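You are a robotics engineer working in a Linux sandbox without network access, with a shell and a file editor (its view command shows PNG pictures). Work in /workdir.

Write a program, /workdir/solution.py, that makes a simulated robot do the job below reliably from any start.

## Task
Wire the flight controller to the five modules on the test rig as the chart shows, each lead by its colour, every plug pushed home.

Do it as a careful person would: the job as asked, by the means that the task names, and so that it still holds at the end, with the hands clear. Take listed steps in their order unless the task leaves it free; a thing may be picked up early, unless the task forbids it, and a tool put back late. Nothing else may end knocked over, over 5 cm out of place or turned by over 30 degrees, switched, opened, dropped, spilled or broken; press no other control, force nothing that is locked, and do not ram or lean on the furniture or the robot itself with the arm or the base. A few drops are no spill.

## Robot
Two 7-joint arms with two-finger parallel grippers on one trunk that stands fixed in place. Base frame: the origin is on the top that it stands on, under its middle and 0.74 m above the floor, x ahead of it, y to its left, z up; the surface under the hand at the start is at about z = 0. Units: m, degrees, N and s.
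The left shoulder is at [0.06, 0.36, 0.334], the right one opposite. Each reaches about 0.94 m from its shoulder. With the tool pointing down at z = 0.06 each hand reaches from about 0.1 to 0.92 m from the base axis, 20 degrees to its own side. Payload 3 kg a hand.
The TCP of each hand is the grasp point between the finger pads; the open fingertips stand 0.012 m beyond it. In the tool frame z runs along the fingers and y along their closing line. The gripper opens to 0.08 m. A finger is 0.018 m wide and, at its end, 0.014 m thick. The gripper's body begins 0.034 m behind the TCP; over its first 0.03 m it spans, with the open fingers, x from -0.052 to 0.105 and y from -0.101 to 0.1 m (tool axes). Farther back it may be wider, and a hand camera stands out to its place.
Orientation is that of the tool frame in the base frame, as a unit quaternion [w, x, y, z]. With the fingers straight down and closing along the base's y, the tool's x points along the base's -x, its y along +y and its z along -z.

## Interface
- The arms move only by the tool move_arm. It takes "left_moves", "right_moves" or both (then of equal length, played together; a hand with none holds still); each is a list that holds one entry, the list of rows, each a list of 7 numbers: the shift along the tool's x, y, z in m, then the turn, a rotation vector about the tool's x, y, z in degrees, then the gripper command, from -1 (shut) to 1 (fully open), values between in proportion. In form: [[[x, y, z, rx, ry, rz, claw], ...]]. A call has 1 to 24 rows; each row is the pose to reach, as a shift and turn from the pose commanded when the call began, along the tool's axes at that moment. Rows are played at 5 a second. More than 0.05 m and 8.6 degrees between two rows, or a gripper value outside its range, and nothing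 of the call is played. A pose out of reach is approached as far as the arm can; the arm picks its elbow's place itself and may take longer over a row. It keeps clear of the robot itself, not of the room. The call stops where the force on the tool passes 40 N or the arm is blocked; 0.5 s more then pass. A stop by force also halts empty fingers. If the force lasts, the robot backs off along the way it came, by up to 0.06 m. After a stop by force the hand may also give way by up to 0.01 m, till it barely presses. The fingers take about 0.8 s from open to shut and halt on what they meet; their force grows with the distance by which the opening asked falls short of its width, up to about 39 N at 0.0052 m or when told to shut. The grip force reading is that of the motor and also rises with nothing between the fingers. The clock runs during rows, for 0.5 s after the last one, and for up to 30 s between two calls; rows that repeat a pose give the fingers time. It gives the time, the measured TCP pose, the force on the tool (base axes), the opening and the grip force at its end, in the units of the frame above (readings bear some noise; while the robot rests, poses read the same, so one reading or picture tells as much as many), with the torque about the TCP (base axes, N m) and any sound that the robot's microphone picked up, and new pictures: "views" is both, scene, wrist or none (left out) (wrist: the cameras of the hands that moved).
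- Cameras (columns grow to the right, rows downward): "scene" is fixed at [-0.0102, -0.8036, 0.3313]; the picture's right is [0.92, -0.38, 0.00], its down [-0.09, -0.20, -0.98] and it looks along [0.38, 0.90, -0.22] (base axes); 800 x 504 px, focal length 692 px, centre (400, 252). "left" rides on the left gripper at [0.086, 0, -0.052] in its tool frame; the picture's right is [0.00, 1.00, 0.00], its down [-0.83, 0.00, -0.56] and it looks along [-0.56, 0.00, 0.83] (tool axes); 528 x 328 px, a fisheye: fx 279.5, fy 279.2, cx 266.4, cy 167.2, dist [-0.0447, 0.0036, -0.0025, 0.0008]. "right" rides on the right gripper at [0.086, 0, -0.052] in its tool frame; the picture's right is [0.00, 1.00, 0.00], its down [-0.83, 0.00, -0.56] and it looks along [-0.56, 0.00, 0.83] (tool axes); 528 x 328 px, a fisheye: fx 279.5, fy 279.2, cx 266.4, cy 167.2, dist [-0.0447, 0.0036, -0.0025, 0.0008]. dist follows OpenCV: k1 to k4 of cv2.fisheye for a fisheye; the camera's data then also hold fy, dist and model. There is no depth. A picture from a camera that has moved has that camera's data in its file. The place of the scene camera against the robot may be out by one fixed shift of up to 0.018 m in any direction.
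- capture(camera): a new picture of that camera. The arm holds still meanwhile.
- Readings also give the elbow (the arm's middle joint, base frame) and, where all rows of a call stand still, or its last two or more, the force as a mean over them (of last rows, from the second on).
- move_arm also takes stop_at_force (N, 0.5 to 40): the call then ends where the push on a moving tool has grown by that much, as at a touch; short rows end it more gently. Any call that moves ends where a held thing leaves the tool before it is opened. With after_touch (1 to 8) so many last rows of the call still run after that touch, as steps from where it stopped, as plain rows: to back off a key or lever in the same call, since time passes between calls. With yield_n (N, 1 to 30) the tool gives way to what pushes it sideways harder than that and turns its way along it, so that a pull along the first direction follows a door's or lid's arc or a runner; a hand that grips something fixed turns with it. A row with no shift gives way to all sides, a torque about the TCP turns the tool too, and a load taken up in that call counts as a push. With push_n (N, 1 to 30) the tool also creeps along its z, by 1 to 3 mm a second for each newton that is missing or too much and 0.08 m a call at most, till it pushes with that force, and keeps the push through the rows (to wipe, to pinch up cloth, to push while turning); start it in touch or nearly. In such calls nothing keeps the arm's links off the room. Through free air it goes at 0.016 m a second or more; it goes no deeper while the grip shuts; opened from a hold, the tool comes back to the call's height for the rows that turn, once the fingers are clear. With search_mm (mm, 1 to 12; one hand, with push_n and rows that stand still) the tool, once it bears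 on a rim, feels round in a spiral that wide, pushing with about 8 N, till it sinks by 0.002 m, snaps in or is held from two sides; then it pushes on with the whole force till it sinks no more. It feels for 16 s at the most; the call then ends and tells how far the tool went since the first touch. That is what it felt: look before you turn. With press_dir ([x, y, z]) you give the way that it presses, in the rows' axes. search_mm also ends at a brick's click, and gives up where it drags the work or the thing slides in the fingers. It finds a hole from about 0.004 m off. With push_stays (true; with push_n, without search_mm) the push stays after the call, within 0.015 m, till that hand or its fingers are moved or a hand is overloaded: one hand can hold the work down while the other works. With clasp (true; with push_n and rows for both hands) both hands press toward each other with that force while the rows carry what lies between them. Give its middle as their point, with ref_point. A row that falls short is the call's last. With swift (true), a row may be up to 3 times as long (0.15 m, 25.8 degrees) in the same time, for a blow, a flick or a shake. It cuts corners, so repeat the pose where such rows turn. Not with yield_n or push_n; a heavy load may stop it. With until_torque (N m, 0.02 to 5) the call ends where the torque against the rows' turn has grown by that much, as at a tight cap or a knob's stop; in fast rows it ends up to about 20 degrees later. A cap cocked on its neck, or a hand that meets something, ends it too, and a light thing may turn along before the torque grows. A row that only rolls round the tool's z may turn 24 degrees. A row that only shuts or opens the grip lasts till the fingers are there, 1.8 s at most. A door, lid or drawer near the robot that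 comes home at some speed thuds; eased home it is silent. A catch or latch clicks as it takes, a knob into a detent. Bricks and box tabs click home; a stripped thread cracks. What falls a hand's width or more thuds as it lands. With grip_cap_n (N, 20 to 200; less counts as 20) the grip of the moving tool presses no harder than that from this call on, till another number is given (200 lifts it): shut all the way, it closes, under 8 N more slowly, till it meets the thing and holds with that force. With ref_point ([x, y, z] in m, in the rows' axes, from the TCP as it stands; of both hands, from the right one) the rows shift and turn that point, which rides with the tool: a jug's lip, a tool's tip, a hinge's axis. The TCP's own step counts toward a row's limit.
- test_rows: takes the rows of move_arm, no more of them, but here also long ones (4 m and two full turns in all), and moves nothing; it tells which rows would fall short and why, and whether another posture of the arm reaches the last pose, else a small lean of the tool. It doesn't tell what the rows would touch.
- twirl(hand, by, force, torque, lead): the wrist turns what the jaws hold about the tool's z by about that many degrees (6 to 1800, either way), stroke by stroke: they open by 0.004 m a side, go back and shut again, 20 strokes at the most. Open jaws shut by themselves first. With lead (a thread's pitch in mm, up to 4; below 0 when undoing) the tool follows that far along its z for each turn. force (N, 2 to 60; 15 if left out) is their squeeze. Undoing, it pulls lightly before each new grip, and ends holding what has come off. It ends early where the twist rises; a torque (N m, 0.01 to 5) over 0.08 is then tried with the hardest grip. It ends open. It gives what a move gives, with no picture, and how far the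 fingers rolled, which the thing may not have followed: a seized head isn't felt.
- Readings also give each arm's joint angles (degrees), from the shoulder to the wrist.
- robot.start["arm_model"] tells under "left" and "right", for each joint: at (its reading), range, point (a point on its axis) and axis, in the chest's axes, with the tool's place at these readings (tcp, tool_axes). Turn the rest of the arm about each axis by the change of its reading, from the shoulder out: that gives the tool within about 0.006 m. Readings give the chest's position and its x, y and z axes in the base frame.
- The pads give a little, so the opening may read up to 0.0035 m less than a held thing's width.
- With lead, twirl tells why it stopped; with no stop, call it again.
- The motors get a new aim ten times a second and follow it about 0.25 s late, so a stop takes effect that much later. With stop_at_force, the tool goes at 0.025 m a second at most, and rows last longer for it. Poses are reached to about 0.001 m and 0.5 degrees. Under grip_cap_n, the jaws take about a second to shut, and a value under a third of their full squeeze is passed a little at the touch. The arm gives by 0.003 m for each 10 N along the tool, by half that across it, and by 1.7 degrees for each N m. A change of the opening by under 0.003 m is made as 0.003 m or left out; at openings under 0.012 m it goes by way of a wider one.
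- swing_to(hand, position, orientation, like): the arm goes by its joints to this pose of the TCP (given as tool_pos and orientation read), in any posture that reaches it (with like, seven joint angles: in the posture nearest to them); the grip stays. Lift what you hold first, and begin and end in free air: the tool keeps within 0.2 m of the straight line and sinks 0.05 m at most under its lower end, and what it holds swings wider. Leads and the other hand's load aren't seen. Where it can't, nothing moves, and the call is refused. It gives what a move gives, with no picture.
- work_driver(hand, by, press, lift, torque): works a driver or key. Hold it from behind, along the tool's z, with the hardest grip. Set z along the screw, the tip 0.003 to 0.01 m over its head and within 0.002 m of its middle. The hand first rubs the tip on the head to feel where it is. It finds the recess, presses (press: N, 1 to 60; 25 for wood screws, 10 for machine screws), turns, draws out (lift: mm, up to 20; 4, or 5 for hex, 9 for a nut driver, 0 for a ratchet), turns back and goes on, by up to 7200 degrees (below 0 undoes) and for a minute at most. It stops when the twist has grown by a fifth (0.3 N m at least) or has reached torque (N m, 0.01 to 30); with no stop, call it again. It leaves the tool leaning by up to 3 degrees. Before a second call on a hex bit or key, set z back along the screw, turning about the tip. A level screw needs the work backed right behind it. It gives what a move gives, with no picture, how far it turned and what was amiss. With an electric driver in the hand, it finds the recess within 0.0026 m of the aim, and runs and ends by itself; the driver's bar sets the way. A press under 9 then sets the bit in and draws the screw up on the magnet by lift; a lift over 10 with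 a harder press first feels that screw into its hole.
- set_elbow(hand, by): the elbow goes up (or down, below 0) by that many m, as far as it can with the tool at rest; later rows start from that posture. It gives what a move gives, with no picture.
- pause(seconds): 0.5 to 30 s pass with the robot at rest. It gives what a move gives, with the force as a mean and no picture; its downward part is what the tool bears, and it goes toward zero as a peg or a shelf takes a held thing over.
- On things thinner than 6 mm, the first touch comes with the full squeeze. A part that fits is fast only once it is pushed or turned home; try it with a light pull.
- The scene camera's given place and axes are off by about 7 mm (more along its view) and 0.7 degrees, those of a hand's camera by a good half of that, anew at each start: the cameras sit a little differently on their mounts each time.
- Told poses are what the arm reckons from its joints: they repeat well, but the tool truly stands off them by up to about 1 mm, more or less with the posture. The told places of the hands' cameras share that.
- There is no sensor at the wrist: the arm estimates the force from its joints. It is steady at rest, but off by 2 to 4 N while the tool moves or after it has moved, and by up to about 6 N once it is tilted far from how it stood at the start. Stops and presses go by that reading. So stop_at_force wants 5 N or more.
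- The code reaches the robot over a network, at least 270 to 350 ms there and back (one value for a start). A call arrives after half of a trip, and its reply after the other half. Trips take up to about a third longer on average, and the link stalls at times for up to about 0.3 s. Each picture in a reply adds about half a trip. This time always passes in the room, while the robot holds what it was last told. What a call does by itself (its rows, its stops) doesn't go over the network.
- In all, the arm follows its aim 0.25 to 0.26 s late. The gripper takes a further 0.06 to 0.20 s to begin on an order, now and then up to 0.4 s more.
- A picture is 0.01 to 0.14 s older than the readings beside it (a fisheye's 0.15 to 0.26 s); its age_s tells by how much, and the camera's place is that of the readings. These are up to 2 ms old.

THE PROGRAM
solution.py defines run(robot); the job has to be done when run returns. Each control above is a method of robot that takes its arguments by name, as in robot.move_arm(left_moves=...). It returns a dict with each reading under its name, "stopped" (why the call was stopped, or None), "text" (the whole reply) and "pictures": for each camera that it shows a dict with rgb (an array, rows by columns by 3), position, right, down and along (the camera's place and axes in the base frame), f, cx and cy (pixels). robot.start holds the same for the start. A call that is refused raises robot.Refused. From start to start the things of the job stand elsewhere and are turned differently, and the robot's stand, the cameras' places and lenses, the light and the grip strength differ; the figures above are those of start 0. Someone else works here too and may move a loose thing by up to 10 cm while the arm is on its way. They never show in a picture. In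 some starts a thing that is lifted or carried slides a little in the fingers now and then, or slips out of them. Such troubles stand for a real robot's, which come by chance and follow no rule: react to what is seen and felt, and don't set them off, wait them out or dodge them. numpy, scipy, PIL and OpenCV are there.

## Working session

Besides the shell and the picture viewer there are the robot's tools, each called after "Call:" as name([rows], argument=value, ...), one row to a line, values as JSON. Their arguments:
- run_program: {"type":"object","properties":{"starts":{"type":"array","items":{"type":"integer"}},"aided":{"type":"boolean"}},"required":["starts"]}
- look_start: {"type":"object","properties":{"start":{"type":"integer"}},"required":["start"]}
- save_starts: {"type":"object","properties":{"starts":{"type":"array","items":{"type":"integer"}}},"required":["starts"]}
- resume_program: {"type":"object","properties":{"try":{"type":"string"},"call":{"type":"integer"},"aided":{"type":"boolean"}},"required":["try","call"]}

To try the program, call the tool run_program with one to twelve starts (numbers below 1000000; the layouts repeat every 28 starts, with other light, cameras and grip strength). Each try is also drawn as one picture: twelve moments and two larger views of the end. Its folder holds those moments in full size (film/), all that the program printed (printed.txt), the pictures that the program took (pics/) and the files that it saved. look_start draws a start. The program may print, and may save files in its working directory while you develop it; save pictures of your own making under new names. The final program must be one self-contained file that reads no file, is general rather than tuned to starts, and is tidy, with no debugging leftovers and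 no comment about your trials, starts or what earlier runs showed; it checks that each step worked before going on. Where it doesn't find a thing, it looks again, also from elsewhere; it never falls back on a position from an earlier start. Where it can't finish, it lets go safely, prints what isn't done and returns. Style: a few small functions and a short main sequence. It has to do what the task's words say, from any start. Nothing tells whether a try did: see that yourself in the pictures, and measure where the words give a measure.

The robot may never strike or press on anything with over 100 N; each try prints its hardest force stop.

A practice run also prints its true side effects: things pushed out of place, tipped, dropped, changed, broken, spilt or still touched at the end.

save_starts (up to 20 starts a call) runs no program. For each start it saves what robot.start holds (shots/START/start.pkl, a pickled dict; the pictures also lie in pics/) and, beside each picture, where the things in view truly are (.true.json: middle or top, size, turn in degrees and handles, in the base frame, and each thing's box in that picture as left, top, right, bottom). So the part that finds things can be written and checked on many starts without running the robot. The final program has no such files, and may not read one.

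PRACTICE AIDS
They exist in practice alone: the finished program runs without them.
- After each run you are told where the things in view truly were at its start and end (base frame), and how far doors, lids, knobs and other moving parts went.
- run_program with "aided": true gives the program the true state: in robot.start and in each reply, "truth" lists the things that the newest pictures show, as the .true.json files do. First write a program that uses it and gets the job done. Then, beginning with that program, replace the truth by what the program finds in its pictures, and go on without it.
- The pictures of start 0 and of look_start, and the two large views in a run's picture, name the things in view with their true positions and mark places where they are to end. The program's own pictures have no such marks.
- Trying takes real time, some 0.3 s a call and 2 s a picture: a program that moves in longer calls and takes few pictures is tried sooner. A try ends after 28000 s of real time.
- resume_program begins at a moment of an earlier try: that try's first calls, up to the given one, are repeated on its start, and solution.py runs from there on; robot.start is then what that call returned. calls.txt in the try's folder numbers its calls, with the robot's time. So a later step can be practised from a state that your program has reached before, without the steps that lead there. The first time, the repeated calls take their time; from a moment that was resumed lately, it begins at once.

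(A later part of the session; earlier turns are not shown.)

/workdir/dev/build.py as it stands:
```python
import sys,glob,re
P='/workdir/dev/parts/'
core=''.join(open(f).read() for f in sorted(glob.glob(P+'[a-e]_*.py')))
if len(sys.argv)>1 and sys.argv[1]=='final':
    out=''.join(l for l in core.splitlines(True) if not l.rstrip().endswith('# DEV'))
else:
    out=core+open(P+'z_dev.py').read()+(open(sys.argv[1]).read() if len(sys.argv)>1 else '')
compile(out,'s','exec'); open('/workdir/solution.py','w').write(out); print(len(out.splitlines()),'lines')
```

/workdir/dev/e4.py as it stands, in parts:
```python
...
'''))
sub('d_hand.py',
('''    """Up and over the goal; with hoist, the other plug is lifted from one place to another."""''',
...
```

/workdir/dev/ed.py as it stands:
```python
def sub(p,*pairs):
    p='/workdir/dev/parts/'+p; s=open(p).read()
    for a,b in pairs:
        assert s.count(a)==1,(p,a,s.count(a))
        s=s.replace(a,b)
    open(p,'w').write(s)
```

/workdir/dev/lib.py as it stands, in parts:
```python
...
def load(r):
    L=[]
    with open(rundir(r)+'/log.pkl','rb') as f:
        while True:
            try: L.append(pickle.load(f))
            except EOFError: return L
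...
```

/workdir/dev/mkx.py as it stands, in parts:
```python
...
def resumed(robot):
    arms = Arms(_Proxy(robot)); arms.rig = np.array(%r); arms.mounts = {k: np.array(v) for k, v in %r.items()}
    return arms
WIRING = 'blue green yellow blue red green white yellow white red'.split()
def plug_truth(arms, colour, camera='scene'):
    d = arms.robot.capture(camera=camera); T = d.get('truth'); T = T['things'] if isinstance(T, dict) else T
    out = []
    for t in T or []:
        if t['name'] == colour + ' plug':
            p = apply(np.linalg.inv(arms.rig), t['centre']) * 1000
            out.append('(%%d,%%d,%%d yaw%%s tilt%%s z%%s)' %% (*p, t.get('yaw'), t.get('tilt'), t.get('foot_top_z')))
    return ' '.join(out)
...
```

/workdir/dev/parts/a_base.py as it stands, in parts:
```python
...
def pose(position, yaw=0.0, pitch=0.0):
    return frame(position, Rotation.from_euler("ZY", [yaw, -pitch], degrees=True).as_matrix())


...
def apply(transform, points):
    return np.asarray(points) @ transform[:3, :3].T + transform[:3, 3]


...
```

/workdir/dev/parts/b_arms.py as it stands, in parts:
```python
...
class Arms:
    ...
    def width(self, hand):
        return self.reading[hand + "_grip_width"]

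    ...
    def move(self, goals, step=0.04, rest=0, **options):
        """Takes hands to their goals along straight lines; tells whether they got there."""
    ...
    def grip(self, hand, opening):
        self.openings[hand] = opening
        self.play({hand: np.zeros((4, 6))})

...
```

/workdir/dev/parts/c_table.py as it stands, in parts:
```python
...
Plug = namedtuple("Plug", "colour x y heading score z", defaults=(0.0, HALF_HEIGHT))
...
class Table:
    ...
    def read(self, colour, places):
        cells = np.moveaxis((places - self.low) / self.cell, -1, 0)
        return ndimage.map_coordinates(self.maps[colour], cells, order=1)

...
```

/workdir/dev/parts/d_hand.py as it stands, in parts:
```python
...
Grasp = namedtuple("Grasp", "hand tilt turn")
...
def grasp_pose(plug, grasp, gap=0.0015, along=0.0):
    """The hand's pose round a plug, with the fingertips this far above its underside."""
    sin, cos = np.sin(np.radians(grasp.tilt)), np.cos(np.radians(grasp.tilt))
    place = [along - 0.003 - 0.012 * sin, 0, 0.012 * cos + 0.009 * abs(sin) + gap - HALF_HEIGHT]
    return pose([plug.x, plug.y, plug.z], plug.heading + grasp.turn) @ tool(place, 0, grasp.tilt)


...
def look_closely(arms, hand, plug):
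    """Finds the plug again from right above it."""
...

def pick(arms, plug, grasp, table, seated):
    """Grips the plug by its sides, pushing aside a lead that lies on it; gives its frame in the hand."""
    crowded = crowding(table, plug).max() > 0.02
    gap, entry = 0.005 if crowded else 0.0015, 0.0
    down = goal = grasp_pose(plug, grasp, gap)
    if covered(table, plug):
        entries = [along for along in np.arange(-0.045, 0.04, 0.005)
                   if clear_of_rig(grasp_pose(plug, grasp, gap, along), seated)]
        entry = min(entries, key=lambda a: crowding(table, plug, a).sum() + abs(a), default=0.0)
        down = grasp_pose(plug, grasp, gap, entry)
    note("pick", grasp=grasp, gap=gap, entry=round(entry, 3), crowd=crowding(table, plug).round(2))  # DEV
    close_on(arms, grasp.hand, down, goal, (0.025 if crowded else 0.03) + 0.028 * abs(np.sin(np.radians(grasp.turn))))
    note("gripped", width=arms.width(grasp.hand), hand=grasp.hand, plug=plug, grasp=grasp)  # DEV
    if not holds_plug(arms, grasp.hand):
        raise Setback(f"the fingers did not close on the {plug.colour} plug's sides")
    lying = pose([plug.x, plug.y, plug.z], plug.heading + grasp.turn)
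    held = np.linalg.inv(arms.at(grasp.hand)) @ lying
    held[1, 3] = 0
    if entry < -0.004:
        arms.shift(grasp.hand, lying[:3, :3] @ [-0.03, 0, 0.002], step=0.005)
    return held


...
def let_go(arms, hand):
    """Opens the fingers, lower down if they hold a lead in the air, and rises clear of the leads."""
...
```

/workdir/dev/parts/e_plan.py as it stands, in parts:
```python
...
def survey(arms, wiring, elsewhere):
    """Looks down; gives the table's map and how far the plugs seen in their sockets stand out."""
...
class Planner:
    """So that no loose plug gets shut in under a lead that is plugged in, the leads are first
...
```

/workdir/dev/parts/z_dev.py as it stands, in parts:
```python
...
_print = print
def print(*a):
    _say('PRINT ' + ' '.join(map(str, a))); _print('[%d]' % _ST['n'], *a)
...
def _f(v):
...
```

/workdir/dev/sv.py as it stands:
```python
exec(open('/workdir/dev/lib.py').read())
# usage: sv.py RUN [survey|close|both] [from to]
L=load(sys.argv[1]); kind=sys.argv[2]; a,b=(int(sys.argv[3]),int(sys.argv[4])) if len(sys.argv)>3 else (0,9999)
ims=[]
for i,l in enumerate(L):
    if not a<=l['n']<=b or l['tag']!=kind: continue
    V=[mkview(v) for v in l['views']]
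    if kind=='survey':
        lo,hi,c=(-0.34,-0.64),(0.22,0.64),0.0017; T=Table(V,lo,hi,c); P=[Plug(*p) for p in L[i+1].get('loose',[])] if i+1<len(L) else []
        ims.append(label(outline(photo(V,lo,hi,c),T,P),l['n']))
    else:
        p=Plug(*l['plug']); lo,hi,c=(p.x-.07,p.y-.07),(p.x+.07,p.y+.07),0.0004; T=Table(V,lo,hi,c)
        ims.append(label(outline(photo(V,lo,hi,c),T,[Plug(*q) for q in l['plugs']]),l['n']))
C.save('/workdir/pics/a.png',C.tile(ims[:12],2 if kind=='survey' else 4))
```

View /workdir/pics/b.png

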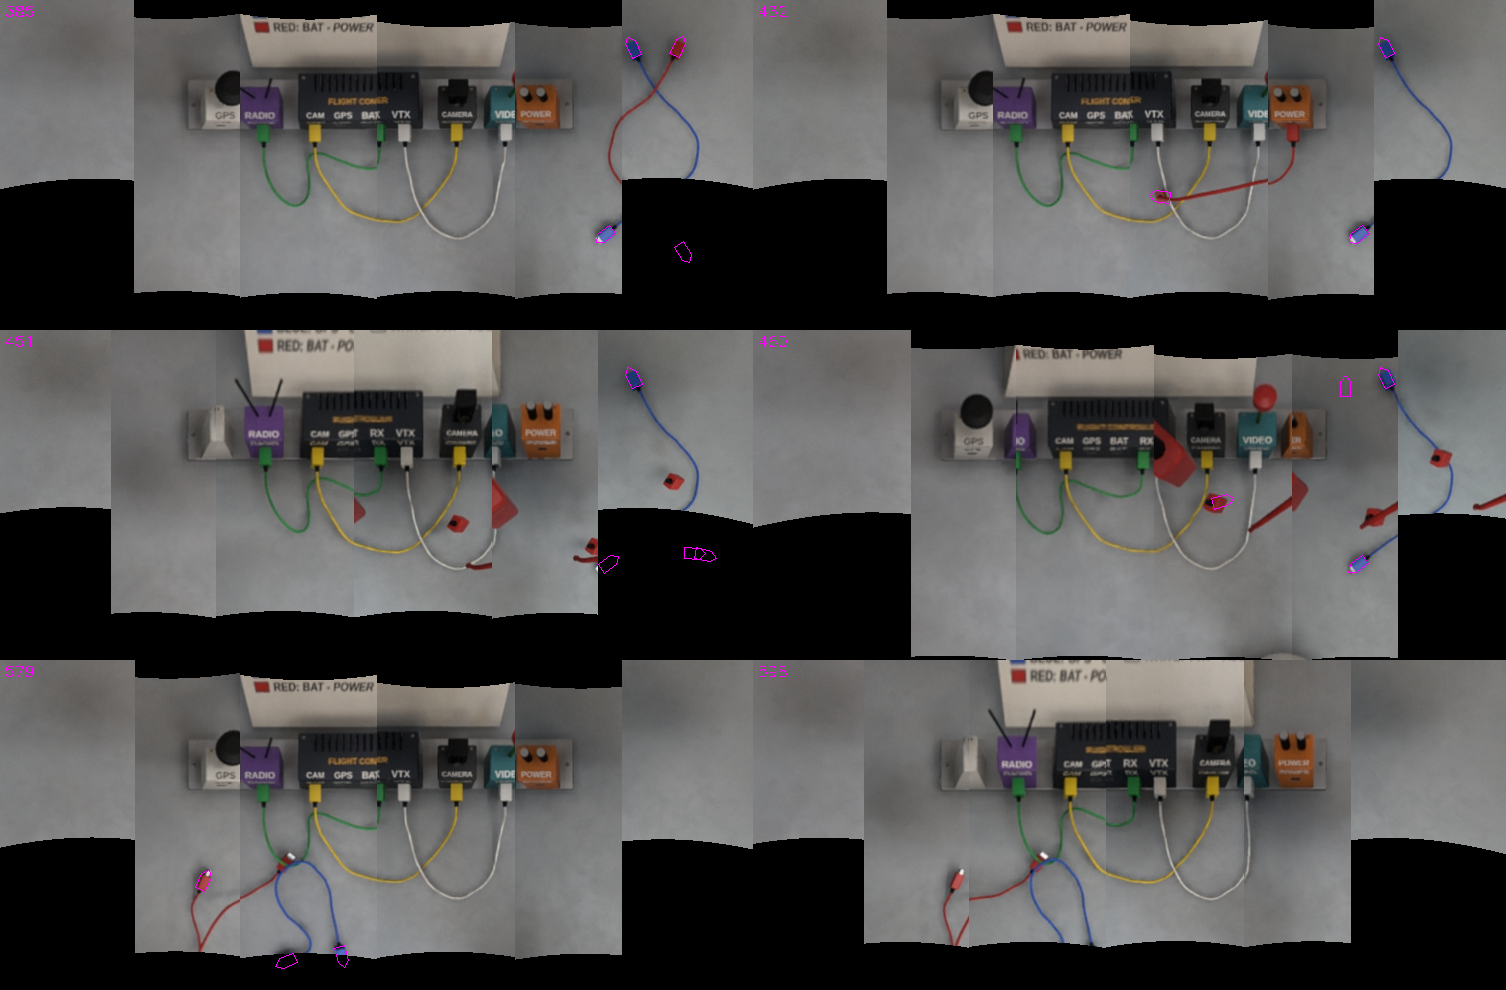

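View /workdir/pics/a.png

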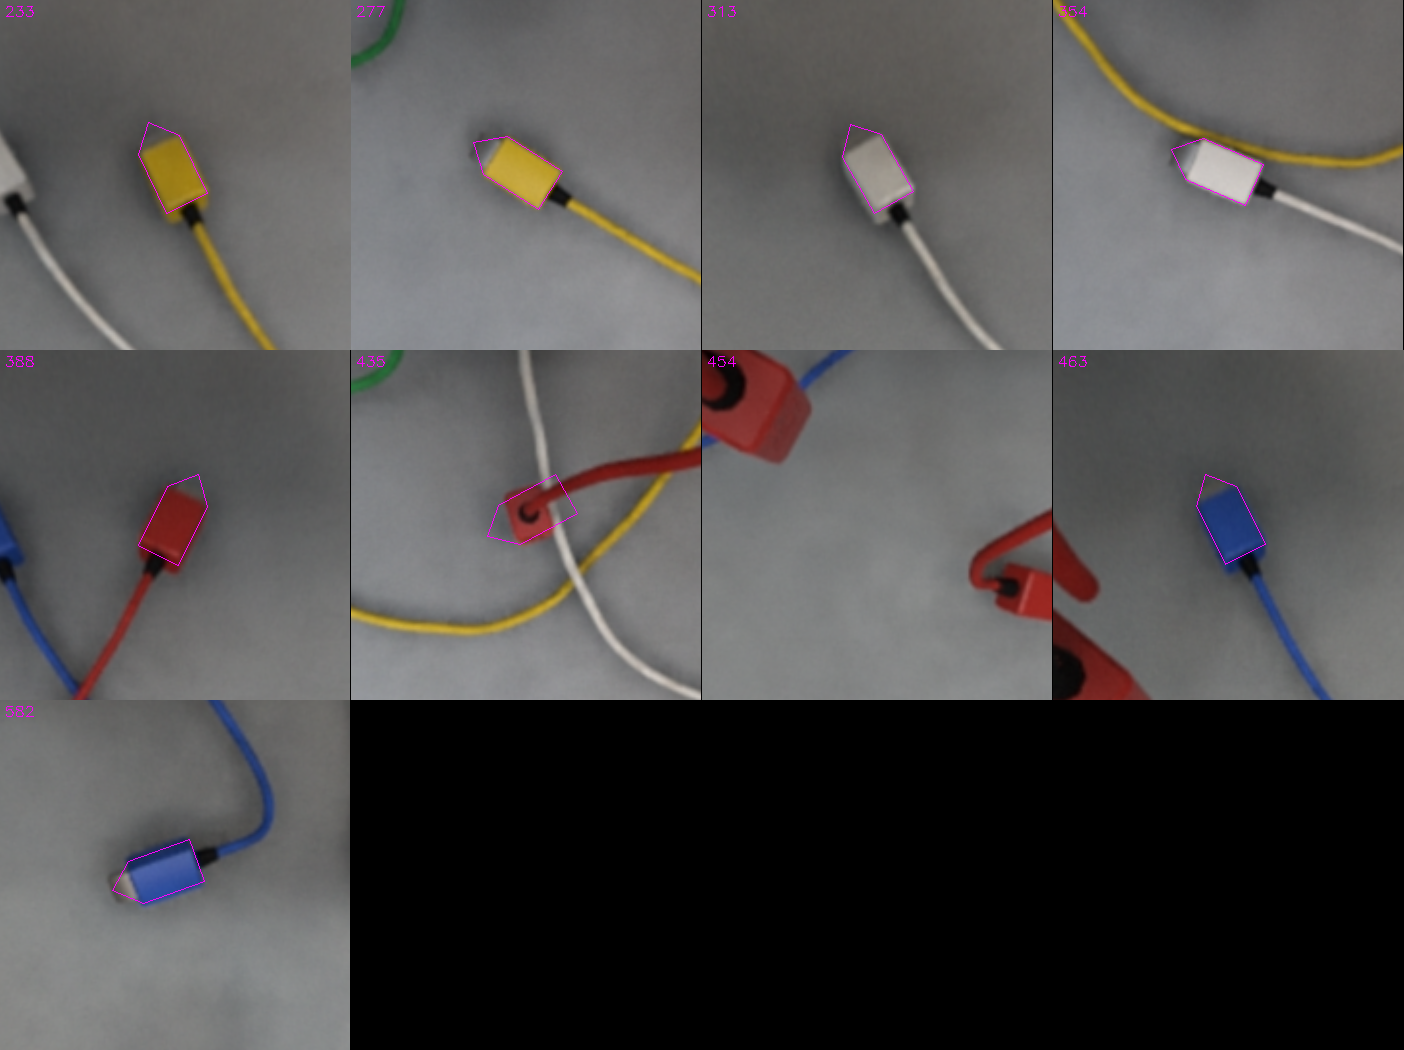

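```bash
cd /workdir && cat > dev/t8.py <<'E'
exec(open('/workdir/dev/lib.py').read())
import re
for d in sorted(glob.glob('/workdir/runs/01[57]_start*')):
    L=load(d.split('/')[-1]); rig=L[-1]['rig']; T=open(d+'/notes.txt').read().split('\n')
    for a,b in zip(T,T[1:]):
        if 'meet the other arm' in a and 'move missed' in b and 'test_rows' not in a:
            m=re.search(r'missed (\w+):\(\[(.*?)\] \[(.*?)\]',b); g=np.array(m.group(2).split(),float); w=np.array(m.group(3).split(),float)
            print(d[-11:],a.split()[0],m.group(1)[0],'goal base',apply(rig,g),'miss',w[:3],w[3:].round())
E
python3 dev/t8.py; grep -m1 "meet the other" runs/017_start56/notes.txt
```

```text
015_start30 553 l goal base [ 0.35 -0.28  0.15] miss [ 0.   -0.05  0.02] [ 0.  4. -0.]
015_start30 619 l goal base [ 0.35 -0.28  0.15] miss [ 0.   -0.05  0.02] [ 0.  3. -0.]
015_start30 625 l goal base [ 0.35 -0.28  0.15] miss [ 0.   -0.05  0.02] [0. 1. 0.]
015_start30 691 l goal base [ 0.35 -0.28  0.15] miss [ 0.   -0.05  0.02] [0. 2. 0.]
015_start30 757 l goal base [ 0.36 -0.28  0.15] miss [ 0.   -0.05  0.02] [-0.  2.  0.]
015_start30 763 l goal base [ 0.35 -0.28  0.15] miss [ 0.01 -0.05  0.02] [0. 1. 0.]
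015_start33 402 l goal base [ 0.32 -0.35  0.08] miss [0.   0.   0.01] [ 1. -1. -3.]
017_start56 38 r goal base [0.27 0.25 0.15] miss [-0.01  0.01  0.17] [ 0. 20. -0.]
017_start56 291 r goal base [0.23 0.26 0.33] miss [ 0.    0.04 -0.  ] [ 0. -0.  0.]
017_start56 292 r goal base [0.27 0.41 0.15] miss [-0.04  0.19  0.18] [ 0. 22.  0.]
017_start56 467 r goal base [0.36 0.27 0.16] miss [0.01 0.01 0.03] [ 6.  0. 14.]
017_start56 518 r goal base [0.27 0.25 0.33] miss [ 0.   -0.01 -0.09] [-0.  0.  0.]
017_start56 875 r goal base [0.25 0.25 0.33] miss [ 0.  -0.  -0.1] [-0. -0. -0.]
017_start56 907 r goal base [0.24 0.25 0.33] miss [ 0.   -0.   -0.12] [ 0.  0. -0.]
017_start63 6 l goal base [ 0.34 -0.35  0.1 ] miss [ 0.01 -0.01  0.01] [ 0. -2. -3.]
017_start63 274 l goal base [ 0.23 -0.23  0.33] miss [ 0.  -0.  -0.1] [ 0. -0.  0.]
017_start63 293 l goal base [ 0.21 -0.22  0.33] miss [-0.02 -0.01 -0.15] [ -6.   6. -58.]
017_start63 312 l goal base [ 0.22 -0.22  0.33] miss [ 0.   -0.   -0.16] [ -0.   0. -59.]
017_start63 345 l goal base [ 0.31 -0.35  0.15] miss [-0.04 -0.09  0.16] [ 0. 19. -0.]
017_start63 357 l goal base [ 0.31 -0.35  0.15] miss [-0.04 -0.09  0.16] [-0. 19. -0.]
017_start63 755 l goal base [ 0.27 -0.24  0.33] miss [-0.    0.   -0.08] [ 0.  0. -0.]
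017_start63 774 l goal base [ 0.27 -0.25  0.33] miss [-0.   -0.   -0.04] [-1.  1. -9.]
017_start63 793 l goal base [ 0.27 -0.24  0.33] miss [ 0.    0.   -0.02] [-0.  0. -6.]
017_start64 592 r goal base [0.26 0.25 0.33] miss [ 0.   -0.01 -0.1 ] [ 0. -0.  0.]
017_start64 827 r goal base [0.24 0.25 0.33] miss [ 0.03 -0.04 -0.12] [-1. -6. 13.]
017_start64 849 r goal base [0.26 0.25 0.33] miss [ 0.02 -0.03 -0.1 ] [ 0.  2. 10.]
017_start64 871 r goal base [0.25 0.25 0.33] miss [ 0.01 -0.03 -0.1 ] [ 1.  5. 10.]
017_start64 894 r goal base [0.24 0.25 0.33] miss [ 0.03 -0.04 -0.12] [-1. -5. 12.]
017_start64 916 r goal base [0.26 0.25 0.33] miss [ 0.01 -0.04 -0.1 ] [0. 1. 6.]
017_start64 938 r goal base [0.26 0.25 0.33] miss [ 0.01 -0.03 -0.1 ] [1. 2. 8.]
017_start64 966 r goal base [0.24 0.25 0.33] miss [ 0.03 -0.04 -0.12] [-1. -5. 10.]
 38    ! move_arm  ['right hand out of reach, approached as far as the arm can: row 1 (row 1: the arm would meet the other arm; short by 0.021 m and 3.0 degrees)']
```

View /workdir/runs/017_start73/film.png

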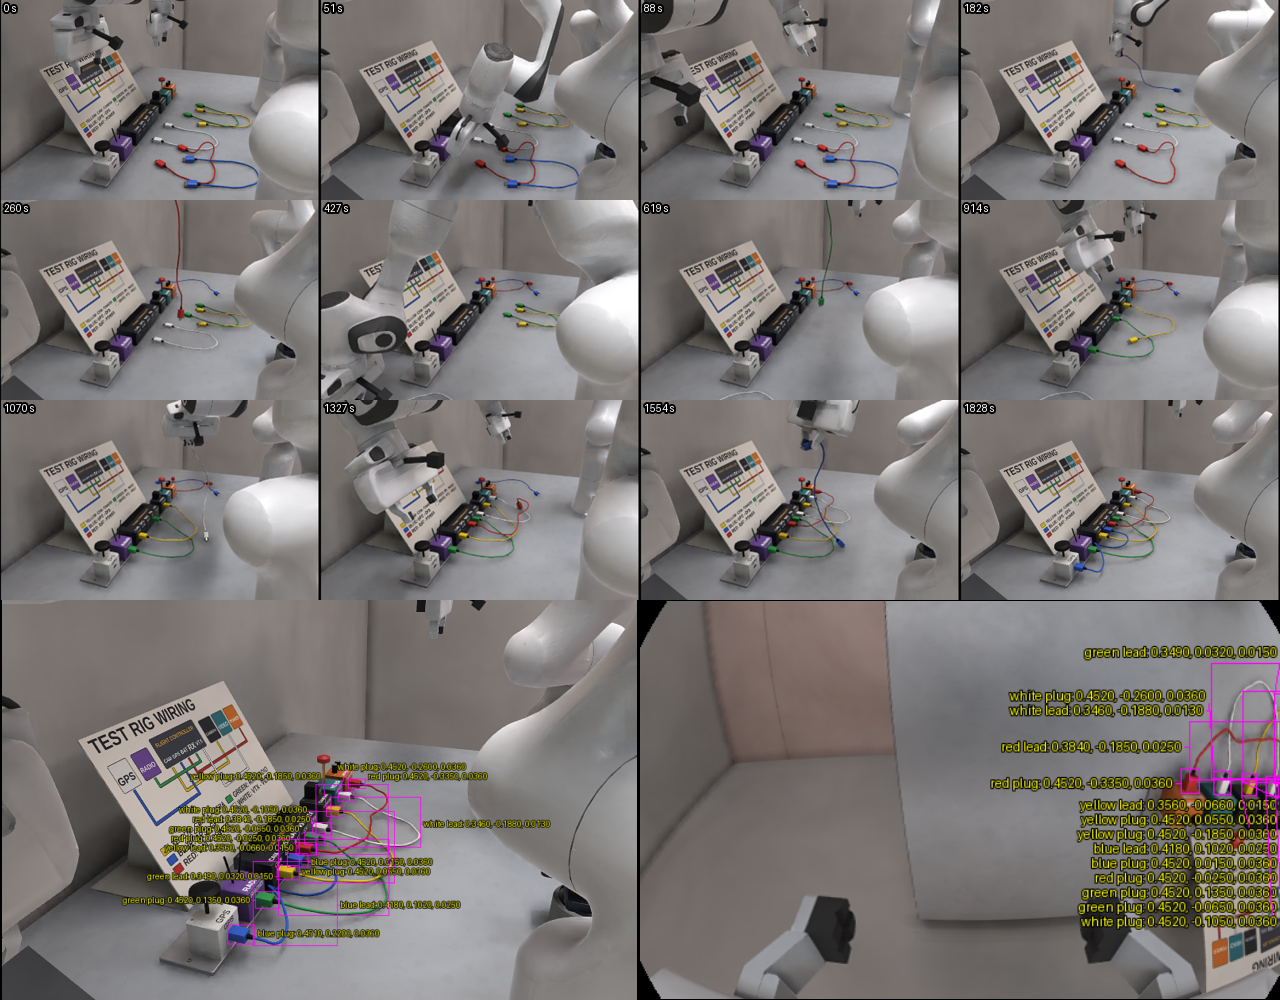

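```bash
cd /workdir && cat dev/mkx.py; cat dev/x_lift.py | head -30; sed -n 228,237p runs/017_start63/calls.txt
```

```text
# usage: mkx.py RUN exp.py : builds solution with an experiment that knows that run's calibration
exec(open('/workdir/dev/lib.py').read())
import subprocess
l=[l for l in load(sys.argv[1]) if l['tag']=='calibrated'][-1]
head='''
def resumed(robot):
    arms = Arms(_Proxy(robot)); arms.rig = np.array(%r); arms.mounts = {k: np.array(v) for k, v in %r.items()}
    return arms
WIRING = 'blue green yellow blue red green white yellow white red'.split()
def plug_truth(arms, colour, camera='scene'):
    d = arms.robot.capture(camera=camera); T = d.get('truth'); T = T['things'] if isinstance(T, dict) else T
    out = []
    for t in T or []:
        if t['name'] == colour + ' plug':
            p = apply(np.linalg.inv(arms.rig), t['centre']) * 1000
            out.append('(%%d,%%d,%%d yaw%%s tilt%%s z%%s)' %% (*p, t.get('yaw'), t.get('tilt'), t.get('foot_top_z')))
    return ' '.join(out)
'''%(l['rig'].tolist(),{k:v.tolist() for k,v in l['mounts'].items()})
open('/tmp/x.py','w').write(head+open(sys.argv[2]).read())
subprocess.run(['python3','/workdir/dev/build.py','/tmp/x.py'])
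def swing(arms, hand, goal):
    side, place = SIDES[hand], arms.rig @ goal
    dx, dy = apply(place, [0, 0, -0.2])[:2] - [0.06, 0.36 * side]
    turn = -side * np.degrees(np.arctan2(dy, dx)); yaw = np.degrees(np.arctan2(-place[0, 1], place[1, 1]))
    t = arms.reading['clock']
    arms.keep(arms.robot.swing_to(hand=hand, position=place[:3, 3].tolist(), orientation=np.roll(Rotation.from_matrix(place[:3, :3]).as_quat(), 1).tolist(),
        like=[turn, -10, 0, 125, 0, 60, turn + side * yaw]))
    _print('swing', hand, np.round(arms.reading[hand + '_joint angles']), 'dt %.1f' % (arms.reading['clock'] - t), arms.reading['stopped'])
def run(robot):
    arms = resumed(robot); h = 'left'
    def J(tag): _print(_ST['n'], tag, np.round(arms.reading[h + '_joint angles']).astype(int), np.round(arms.at(h)[:3, 3], 3), plug_truth(arms, 'blue'))
    swing(arms, 'right', tool([-0.1, -0.55, 0.3]))
    swing(arms, h, tool([-0.1, 0.166, 0.22]))
    plug, table = look_closely(arms, h, Plug('blue', -0.158, 0.166, 7))
    held = pick(arms, plug, Grasp(h, 12, 0), table, set())
    J('picked')
    arms.move({h: tool([-0.15, 0.16, 0.08], 0, 12)}); 
    arms.move({h: tool([-0.15, 0.2, 0.3], 0, 12)}); J('half')
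    arms.move({h: tool([-0.15, 0.25, 0.47], 0, 12)}); J('up'); arms.robot.pause(seconds=2); J('rest')
    # diagonal landing
    for (x, y), yaw, end in (((-0.15, 0.3), -50, (-0.06, 0.065)), ((-0.15, 0.3), -70, (-0.06, 0.065)), ((-0.27, 0.5), 0, (0.1, 0.5)), ((-0.1, 0.3), -150, (-0.06, 0.065))):
        d = pose([0, 0, 0], yaw)[:3, 0]; at = np.array([x, y, 0])
        arms.move({h: tool(at + 0.06 * d + [0, 0, 0.47], yaw, 12)}); arms.robot.pause(seconds=2); J('over %s %s %s' % (x, y, yaw))
        arms.move({h: tool(at + 0.06 * d + [0, 0, 0.40], yaw, 12)}, step=0.02); J(' 40')
        arms.move({h: tool(at + 0.12 * d + [0, 0, 0.34], yaw, 12)}, step=0.02); J(' 34')
        arms.move({h: tool(at + 0.17 * d + [0, 0, 0.27], yaw, 12)}, step=0.02); J(' 27')
        if yaw < -100: arms.move({h: tool([-0.2, 0.13, 0.17], -75, 12)}, step=0.02)
        arms.move({h: tool([*end, 0.075], 0, 12)}, step=0.02); J(' end')
        arms.move({h: tool([x + 0.02, y - 0.03, 0.38], 0, 12)})
        arms.move({h: tool([x + 0.02, y - 0.03, 0.47], 0, 12)})
228 771.9 s move_arm
229 772.9 s move_arm
230 775.8 s move_arm
231 778.8 s swing_to
232 781.5 s swing_to
233 784.1 s move_arm
234 788.0 s move_arm
235 790.9 s move_arm
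236 794.6 s swing_to
237 797.6 s swing_to
```

```bash
cd /workdir && python3 - <<'E'
import sys; sys.path.insert(0,'dev')
from ed import sub
sub('d_hand.py',('''def pick(arms, plug, grasp, table, seated):''','''def tip_over(arms, hand, plug, side):
    """Pushes a plug that does not lie flat sideways at its top, with the pad of one open finger."""
    start = grasp_pose(plug, Grasp(hand, 0, 0), gap=0.015, along=0.003)
    arms.grip(hand, 0.04)
    arms.move({hand: start}, step=0.005, stop_at_force=8)
    arms.move({hand: start @ pose([0, 0.036 * side, 0])}, step=0.004, stop_at_force=8)


def pick(arms, plug, grasp, table, seated):'''))
E
cat > dev/x_tip.py <<'E'
def run(robot):
    arms = resumed(robot); h = 'left'; c = 'green'
    plug = Plug(c, -0.120, -0.162, -72)
    for side in (1, -1, -1, 1, 1):
        table, outs = survey(arms, WIRING, 0)
        plug = Planner(arms, table, WIRING, {1}).loose[c][0]
        plug, table = look_closely(arms, h, plug)
        _print('before', _f(plug), plug_truth(arms, c, h))
        try: pick(arms, plug, Grasp(h, 12, 0), table, set())
        except Setback as e: pass
        _print(' width', arms.width(h))
        tip_over(arms, h, plug, side)
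        _print(' side', side, plug_truth(arms, c, h))
        let_go(arms, h)
        _print(' after', plug_truth(arms, c, h))
E
python3 dev/mkx.py 017_start63 dev/x_tip.py
```

```text
1215 lines
```

Call:
resume_program(try="017_start63", call=235, aided=true)

```text
start 63: the program ran to its end; ended at 1047 s after 114 calls; force stops 0; side effects: none; picture: runs/018_start63/film.png
truly, at the start (base frame, m): yellow lead middle [0.258, -0.294, 0.004]; yellow plug middle [0.373, -0.246, 0.007], turned -91.0 degrees; yellow plug middle [0.368, -0.349, 0.007], turned -93.0 degrees; blue lead middle [0.185, 0.163, 0.003]; blue plug middle [0.302, 0.203, 0.007], turned -96.0 degrees; blue plug middle [0.291, 0.1, 0.007], turned -96.0 degrees; red lead middle [0.261, -0.072, 0.003]; red plug middle [0.32, 0.035, 0.007], turned -54.0 degrees; red plug middle [0.389, -0.053, 0.007], turned -59.0 degrees; green lead middle [0.317, -0.526, 0.003]; green plug middle [0.397, -0.431, 0.007], turned -65.0 degrees; green plug middle [0.441, -0.525, 0.007], turned -65.0 degrees; white lead middle [0.248, -0.191, 0.005]; white plug middle [0.336, -0.108, 0.007], turned -75.0 degrees; white plug middle [0.374, -0.205, 0.007], turned -71.0 degrees; wiring chart middle [0.669, -0.139, 0.133], turned -91.0 degrees
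truly, at the end (base frame, m): yellow lead middle [0.38, -0.331, 0.007]; yellow plug middle [0.439, -0.476, 0.01], turned -174.0 degrees; yellow plug middle [0.232, -0.362, 0.01], turned 127.0 degrees; blue lead middle [0.436, -0.519, 0.003]; blue plug middle [0.605, -0.599, 0.008], turned -108.0 degrees; blue plug middle [0.289, -0.586, 0.007], turned 149.0 degrees; red lead middle [0.425, -0.665, 0.012]; red plug middle [0.53, -0.721, 0.011], turned 77.0 degrees; red plug middle [0.291, -0.663, 0.007], turned -101.0 degrees; green lead middle [0.378, -0.116, 0.007]; green plug middle [0.363, -0.322, 0.008], turned -170.0 degrees; green plug middle [0.452, 0.035, 0.036], turned -90.0 degrees; white lead middle [0.425, -0.764, 0.004]; white plug middle [0.265, -0.675, 0.007], turned 51.0 degrees; white plug middle [0.599, -0.711, 0.007], turned -69.0 degrees; wiring chart middle [0.669, -0.139, 0.133], turned -91.0 degrees
before g(-120,-161,-73 s1.22) (-119,-159,8 yaw-53.0 tilt90 z[0.0, 0.018]) (-12,186,35 yaw-90.0 tilt91 z[0.028, 0.043])
 width 0.0133
 side 1 (-97,-153,8 yaw-15.0 tilt90 z[0.0, 0.018]) (-12,186,35 yaw-90.0 tilt91 z[0.028, 0.043])
 after (-97,-153,8 yaw-13.0 tilt90 z[0.0, 0.018]) (-12,186,35 yaw-90.0 tilt91 z[0.028, 0.043])
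before g(-97,-155,-65 s1.23) (-97,-153,8 yaw-13.0 tilt90 z[0.0, 0.018]) (-12,186,35 yaw-90.0 tilt91 z[0.028, 0.043])
 width 0.0133
 side -1 (-120,-165,8 yaw-89.0 tilt90 z[0.0, 0.018]) (-12,186,35 yaw-90.0 tilt91 z[0.028, 0.043])
 after (-120,-165,8 yaw-89.0 tilt90 z[0.0, 0.018]) (-12,186,35 yaw-90.0 tilt91 z[0.028, 0.043])
before g(-120,-167,-77 s1.22) (-120,-165,8 yaw-89.0 tilt90 z[0.0, 0.018]) (-12,186,35 yaw-90.0 tilt91 z[0.028, 0.043])
 width 0.0133
 side -1 (-144,-170,8 yaw-153.0 tilt90 z[0.0, 0.018]) (-12,186,35 yaw-90.0 tilt91 z[0.028, 0.043])
 after (-144,-170,8 yaw-153.0 tilt90 z[0.0, 0.018]) (-12,186,35 yaw-90.0 tilt91 z[0.028, 0.043])
before g(-144,-172,-92 s1.21) (-144,-170,8 yaw-153.0 tilt90 z[0.0, 0.018]) (-12,186,35 yaw-90.0 tilt91 z[0.028, 0.043])
 width 0.0133
 side 1 (-129,-170,6 yaw177.0 tilt89 z[0.0, 0.014]) (-12,186,35 yaw-90.0 tilt91 z[0.028, 0.043])
 after (-129,-170,6 yaw177.0 tilt89 z[0.0, 0.014]) (-12,186,35 yaw-90.0 tilt91 z[0.028, 0.043])
before g(-129,-171,-93 s1.39) (-129,-170,6 yaw177.0 tilt89 z[0.0, 0.014]) (-12,186,35 yaw-90.0 tilt91 z[0.028, 0.043])
 width 0.0171
 side 1 (-101,-170,7 yaw-170.0 tilt88 z[0.0, 0.015]) (-12,186,35 yaw-90.0 tilt91 z[0.028, 0.043])
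 after (-102,-170,7 yaw-170.0 tilt88 z[0.0, 0.015]) (-12,186,35 yaw-90.0 tilt91 z[0.028, 0.043])
```

```bash
cd /workdir && python3 - <<'E'
import sys; sys.path.insert(0,'dev')
from ed import sub
sub('d_hand.py',('''    """Pushes a plug that does not lie flat sideways at its top, with the pad of one open finger."""
    start = grasp_pose(plug, Grasp(hand, 0, 0), gap=0.015, along=0.003)
    arms.grip(hand, 0.04)
    arms.move({hand: start}, step=0.005, stop_at_force=8)
    arms.move({hand: start @ pose([0, 0.036 * side, 0])}, step=0.004, stop_at_force=8)
''','''    """Rolls a plug off its narrow side with the pad of one open finger, which rises as it pushes."""
    arms.grip(hand, 0.04)
    for across, gap in ((0.011, 0.008), (0.027, 0.021), (0.036, 0.016)):
        goal = grasp_pose(plug, Grasp(hand, 0, 0), gap, 0.003) @ pose([0, across * side, 0])
        if not arms.move({hand: goal}, step=0.003, stop_at_force=8):
            break
'''))
E
sed -i 's/for side in (1, -1, -1, 1, 1)/for side in (-1, -1, 1, 1, 1, -1)/' dev/x_tip.py; python3 dev/mkx.py 017_start63 dev/x_tip.py
```

```text
1216 lines
```

Call:
resume_program(try="017_start63", call=235, aided=true)

```text
start 63: the program ran to its end; ended at 1105 s after 143 calls; force stops 0; side effects: none; picture: runs/019_start63/film.png
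truly, at the start (base frame, m): yellow lead middle [0.258, -0.294, 0.004]; yellow plug middle [0.373, -0.246, 0.007], turned -91.0 degrees; yellow plug middle [0.368, -0.349, 0.007], turned -93.0 degrees; blue lead middle [0.185, 0.163, 0.003]; blue plug middle [0.302, 0.203, 0.007], turned -96.0 degrees; blue plug middle [0.291, 0.1, 0.007], turned -96.0 degrees; red lead middle [0.261, -0.072, 0.003]; red plug middle [0.32, 0.035, 0.007], turned -54.0 degrees; red plug middle [0.389, -0.053, 0.007], turned -59.0 degrees; green lead middle [0.317, -0.526, 0.003]; green plug middle [0.397, -0.431, 0.007], turned -65.0 degrees; green plug middle [0.441, -0.525, 0.007], turned -65.0 degrees; white lead middle [0.248, -0.191, 0.005]; white plug middle [0.336, -0.108, 0.007], turned -75.0 degrees; white plug middle [0.374, -0.205, 0.007], turned -71.0 degrees; wiring chart middle [0.669, -0.139, 0.133], turned -91.0 degrees
truly, at the end (base frame, m): yellow lead middle [0.375, -0.329, 0.007]; yellow plug middle [0.439, -0.476, 0.01], turned -174.0 degrees; yellow plug middle [0.223, -0.354, 0.01], turned 126.0 degrees; blue lead middle [0.436, -0.519, 0.003]; blue plug middle [0.605, -0.599, 0.008], turned -108.0 degrees; blue plug middle [0.289, -0.586, 0.007], turned 149.0 degrees; red lead middle [0.425, -0.665, 0.012]; red plug middle [0.53, -0.721, 0.011], turned 77.0 degrees; red plug middle [0.291, -0.663, 0.007], turned -101.0 degrees; green lead middle [0.38, -0.118, 0.008]; green plug middle [0.34, -0.321, 0.008], turned 172.0 degrees; white lead middle [0.425, -0.764, 0.004]; white plug middle [0.265, -0.675, 0.007], turned 51.0 degrees; white plug middle [0.599, -0.711, 0.007], turned -69.0 degrees; wiring chart middle [0.669, -0.139, 0.133], turned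 -91.0 degrees
before g(-119,-162,-73 s1.21) (-119,-159,8 yaw-53.0 tilt90 z[0.0, 0.018]) (-12,186,35 yaw-90.0 tilt91 z[0.028, 0.043])
 width 0.0133
 side -1 (-134,-166,8 yaw88.0 tilt90 z[0.0, 0.018]) (-12,186,35 yaw-90.0 tilt91 z[0.028, 0.043])
 after (-134,-166,8 yaw-121.0 tilt90 z[0.0, 0.018]) (-12,186,35 yaw-90.0 tilt91 z[0.028, 0.043])
before g(-135,-168,-83 s1.22) (-134,-166,8 yaw-121.0 tilt90 z[0.0, 0.018]) (-12,186,35 yaw-90.0 tilt91 z[0.028, 0.043])
 width 0.0133
 side -1 (-148,-167,9 yaw-176.0 tilt90 z[0.0, 0.019]) (-12,186,35 yaw-90.0 tilt91 z[0.028, 0.043])
 after (-148,-167,8 yaw-149.0 tilt90 z[0.0, 0.018]) (-12,186,35 yaw-90.0 tilt91 z[0.028, 0.043])
before g(-146,-169,-83 s1.21) (-148,-167,8 yaw-149.0 tilt90 z[0.0, 0.018]) (-12,186,35 yaw-90.0 tilt91 z[0.028, 0.043])
 width 0.0133
 side 1 (-135,-168,6 yaw176.0 tilt89 z[0.0, 0.015]) (-12,186,35 yaw-90.0 tilt91 z[0.028, 0.043])
 after (-135,-168,6 yaw176.0 tilt89 z[0.0, 0.015]) (-12,186,35 yaw-90.0 tilt91 z[0.028, 0.043])
before g(-134,-170,-94 s1.39) (-135,-168,6 yaw176.0 tilt89 z[0.0, 0.015]) (-12,186,35 yaw-90.0 tilt91 z[0.028, 0.043])
 width 0.0171
 side 1 (-125,-170,6 yaw180.0 tilt88 z[0.0, 0.015]) (-12,186,35 yaw-90.0 tilt91 z[0.028, 0.043])
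 after (-125,-170,6 yaw180.0 tilt88 z[0.0, 0.015]) (-12,186,35 yaw-90.0 tilt91 z[0.028, 0.043])
before g(-125,-171,-90 s1.39) (-125,-170,6 yaw180.0 tilt88 z[0.0, 0.015]) (-12,186,35 yaw-90.0 tilt91 z[0.028, 0.043])
 width 0.0171
 side 1 (-115,-170,7 yaw-178.0 tilt88 z[0.0, 0.015]) (-12,186,35 yaw-90.0 tilt91 z[0.028, 0.043])
 after (-115,-170,7 yaw-178.0 tilt88 z[0.0, 0.015]) (-12,186,35 yaw-90.0 tilt91 z[0.028, 0.043])
before g(-114,-171,-87 s1.39) (-115,-170,7 yaw-178.0 tilt88 z[0.0, 0.015]) (-12,186,35 yaw-90.0 tilt91 z[0.028, 0.043])
 width 0.0171
 side -1 (-125,-169,7 yaw172.0 tilt88 z[0.0, 0.015]) (-12,186,35 yaw-90.0 tilt91 z[0.028, 0.043])
 after (-125,-169,7 yaw172.0 tilt88 z[0.0, 0.015]) (-12,186,35 yaw-90.0 tilt91 z[0.028, 0.043])
```

```bash
cd /workdir; python3 dev/sv.py 017_start64 survey 530 620; sed -n '/^5[7-9][0-9] /p' runs/017_start64/notes.txt | cut -c1-220; python3 dev/tl.py 017_start64 713 1000 | cut -c1-200 | head -8
```

```text
572 survey outs:(None 28 30 31 29.5 29 28.5 31.5 29 31) latched:9 J:0 -18 0 141 0 85 0 | 3 -18 0 141 1 85 2 t:1733
575 close plugs:(b(-135,262,113 s1.30)) plug:b(-135,260,112 s1.25)
581 pinched width:0.003 start:[-0.124 0.234 0.0127] end:[-0.203 0.22 0.016]
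582 carried J:52 48 14 97 -18 36 -31
585 carried J:67 39 5 101 -5 39 75
592    ! move_arm  ['right hand out of reach, approached as far as the arm can: row 5 (row 5: the arm would meet the other arm; short by 0.034 m and 0.0 degrees)']
592    ! move missed right:([-0.209 0.2 0.33] [0.0028 -0.0088 -0.105 0 -0.115 0.0829] [0.201 1.9 -1.4])
593    ! swing_to  ['heard: thud']
597 survey outs:(None 27 28 28 27.5 28 27.5 30 28 29) latched:9 J:-10 -5 5 133 -2 81 -4 | 10 -5 -2 133 3 81 5 t:1794
597 options best:() loose:(b(-38,-116,-76 s1.33))
713 .######### L9 $none p3.4 !f [723>-106,-58,16 short34 F4,3,2] => the lead held the hand back.
733 .######### L9 $none p3.2 !f [743>-107,-63,16 short37 F4,1,1] => the lead held the hand back.
753 .######### L9 !f [760>-56,-71,24 short15 F-1,3,5] => something was in the way of the fi
769 .######### L9 $none p3.5 !f [779>-111,-63,16 short35 F5,3,1] => the lead held the hand back.
789 .######### L9 $none p0.0 => the fingers did not close on the c heard: thud
808 .######### L9 p0.0 => the fingers did not close on the c !reach(meet the other arm) [827>-223,205,330 short125 F0,0,0] tests-5
832 .######### L9 $0.7 b(-180,292,28) R/4/0 >-155,271 g20.6 => the fingers did not close on the b !reach(meet the other arm) [849>-208,200,330 short105 F0,0,-1] tests-3
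854 .######### L9 $1.8 b(-176,291,34) R/14/0 >-155,271 g21.0 => the fingers did not close on the b !reach(meet the other arm) [871>-210,201,330 short104 F0,1,-1] tests-3
```

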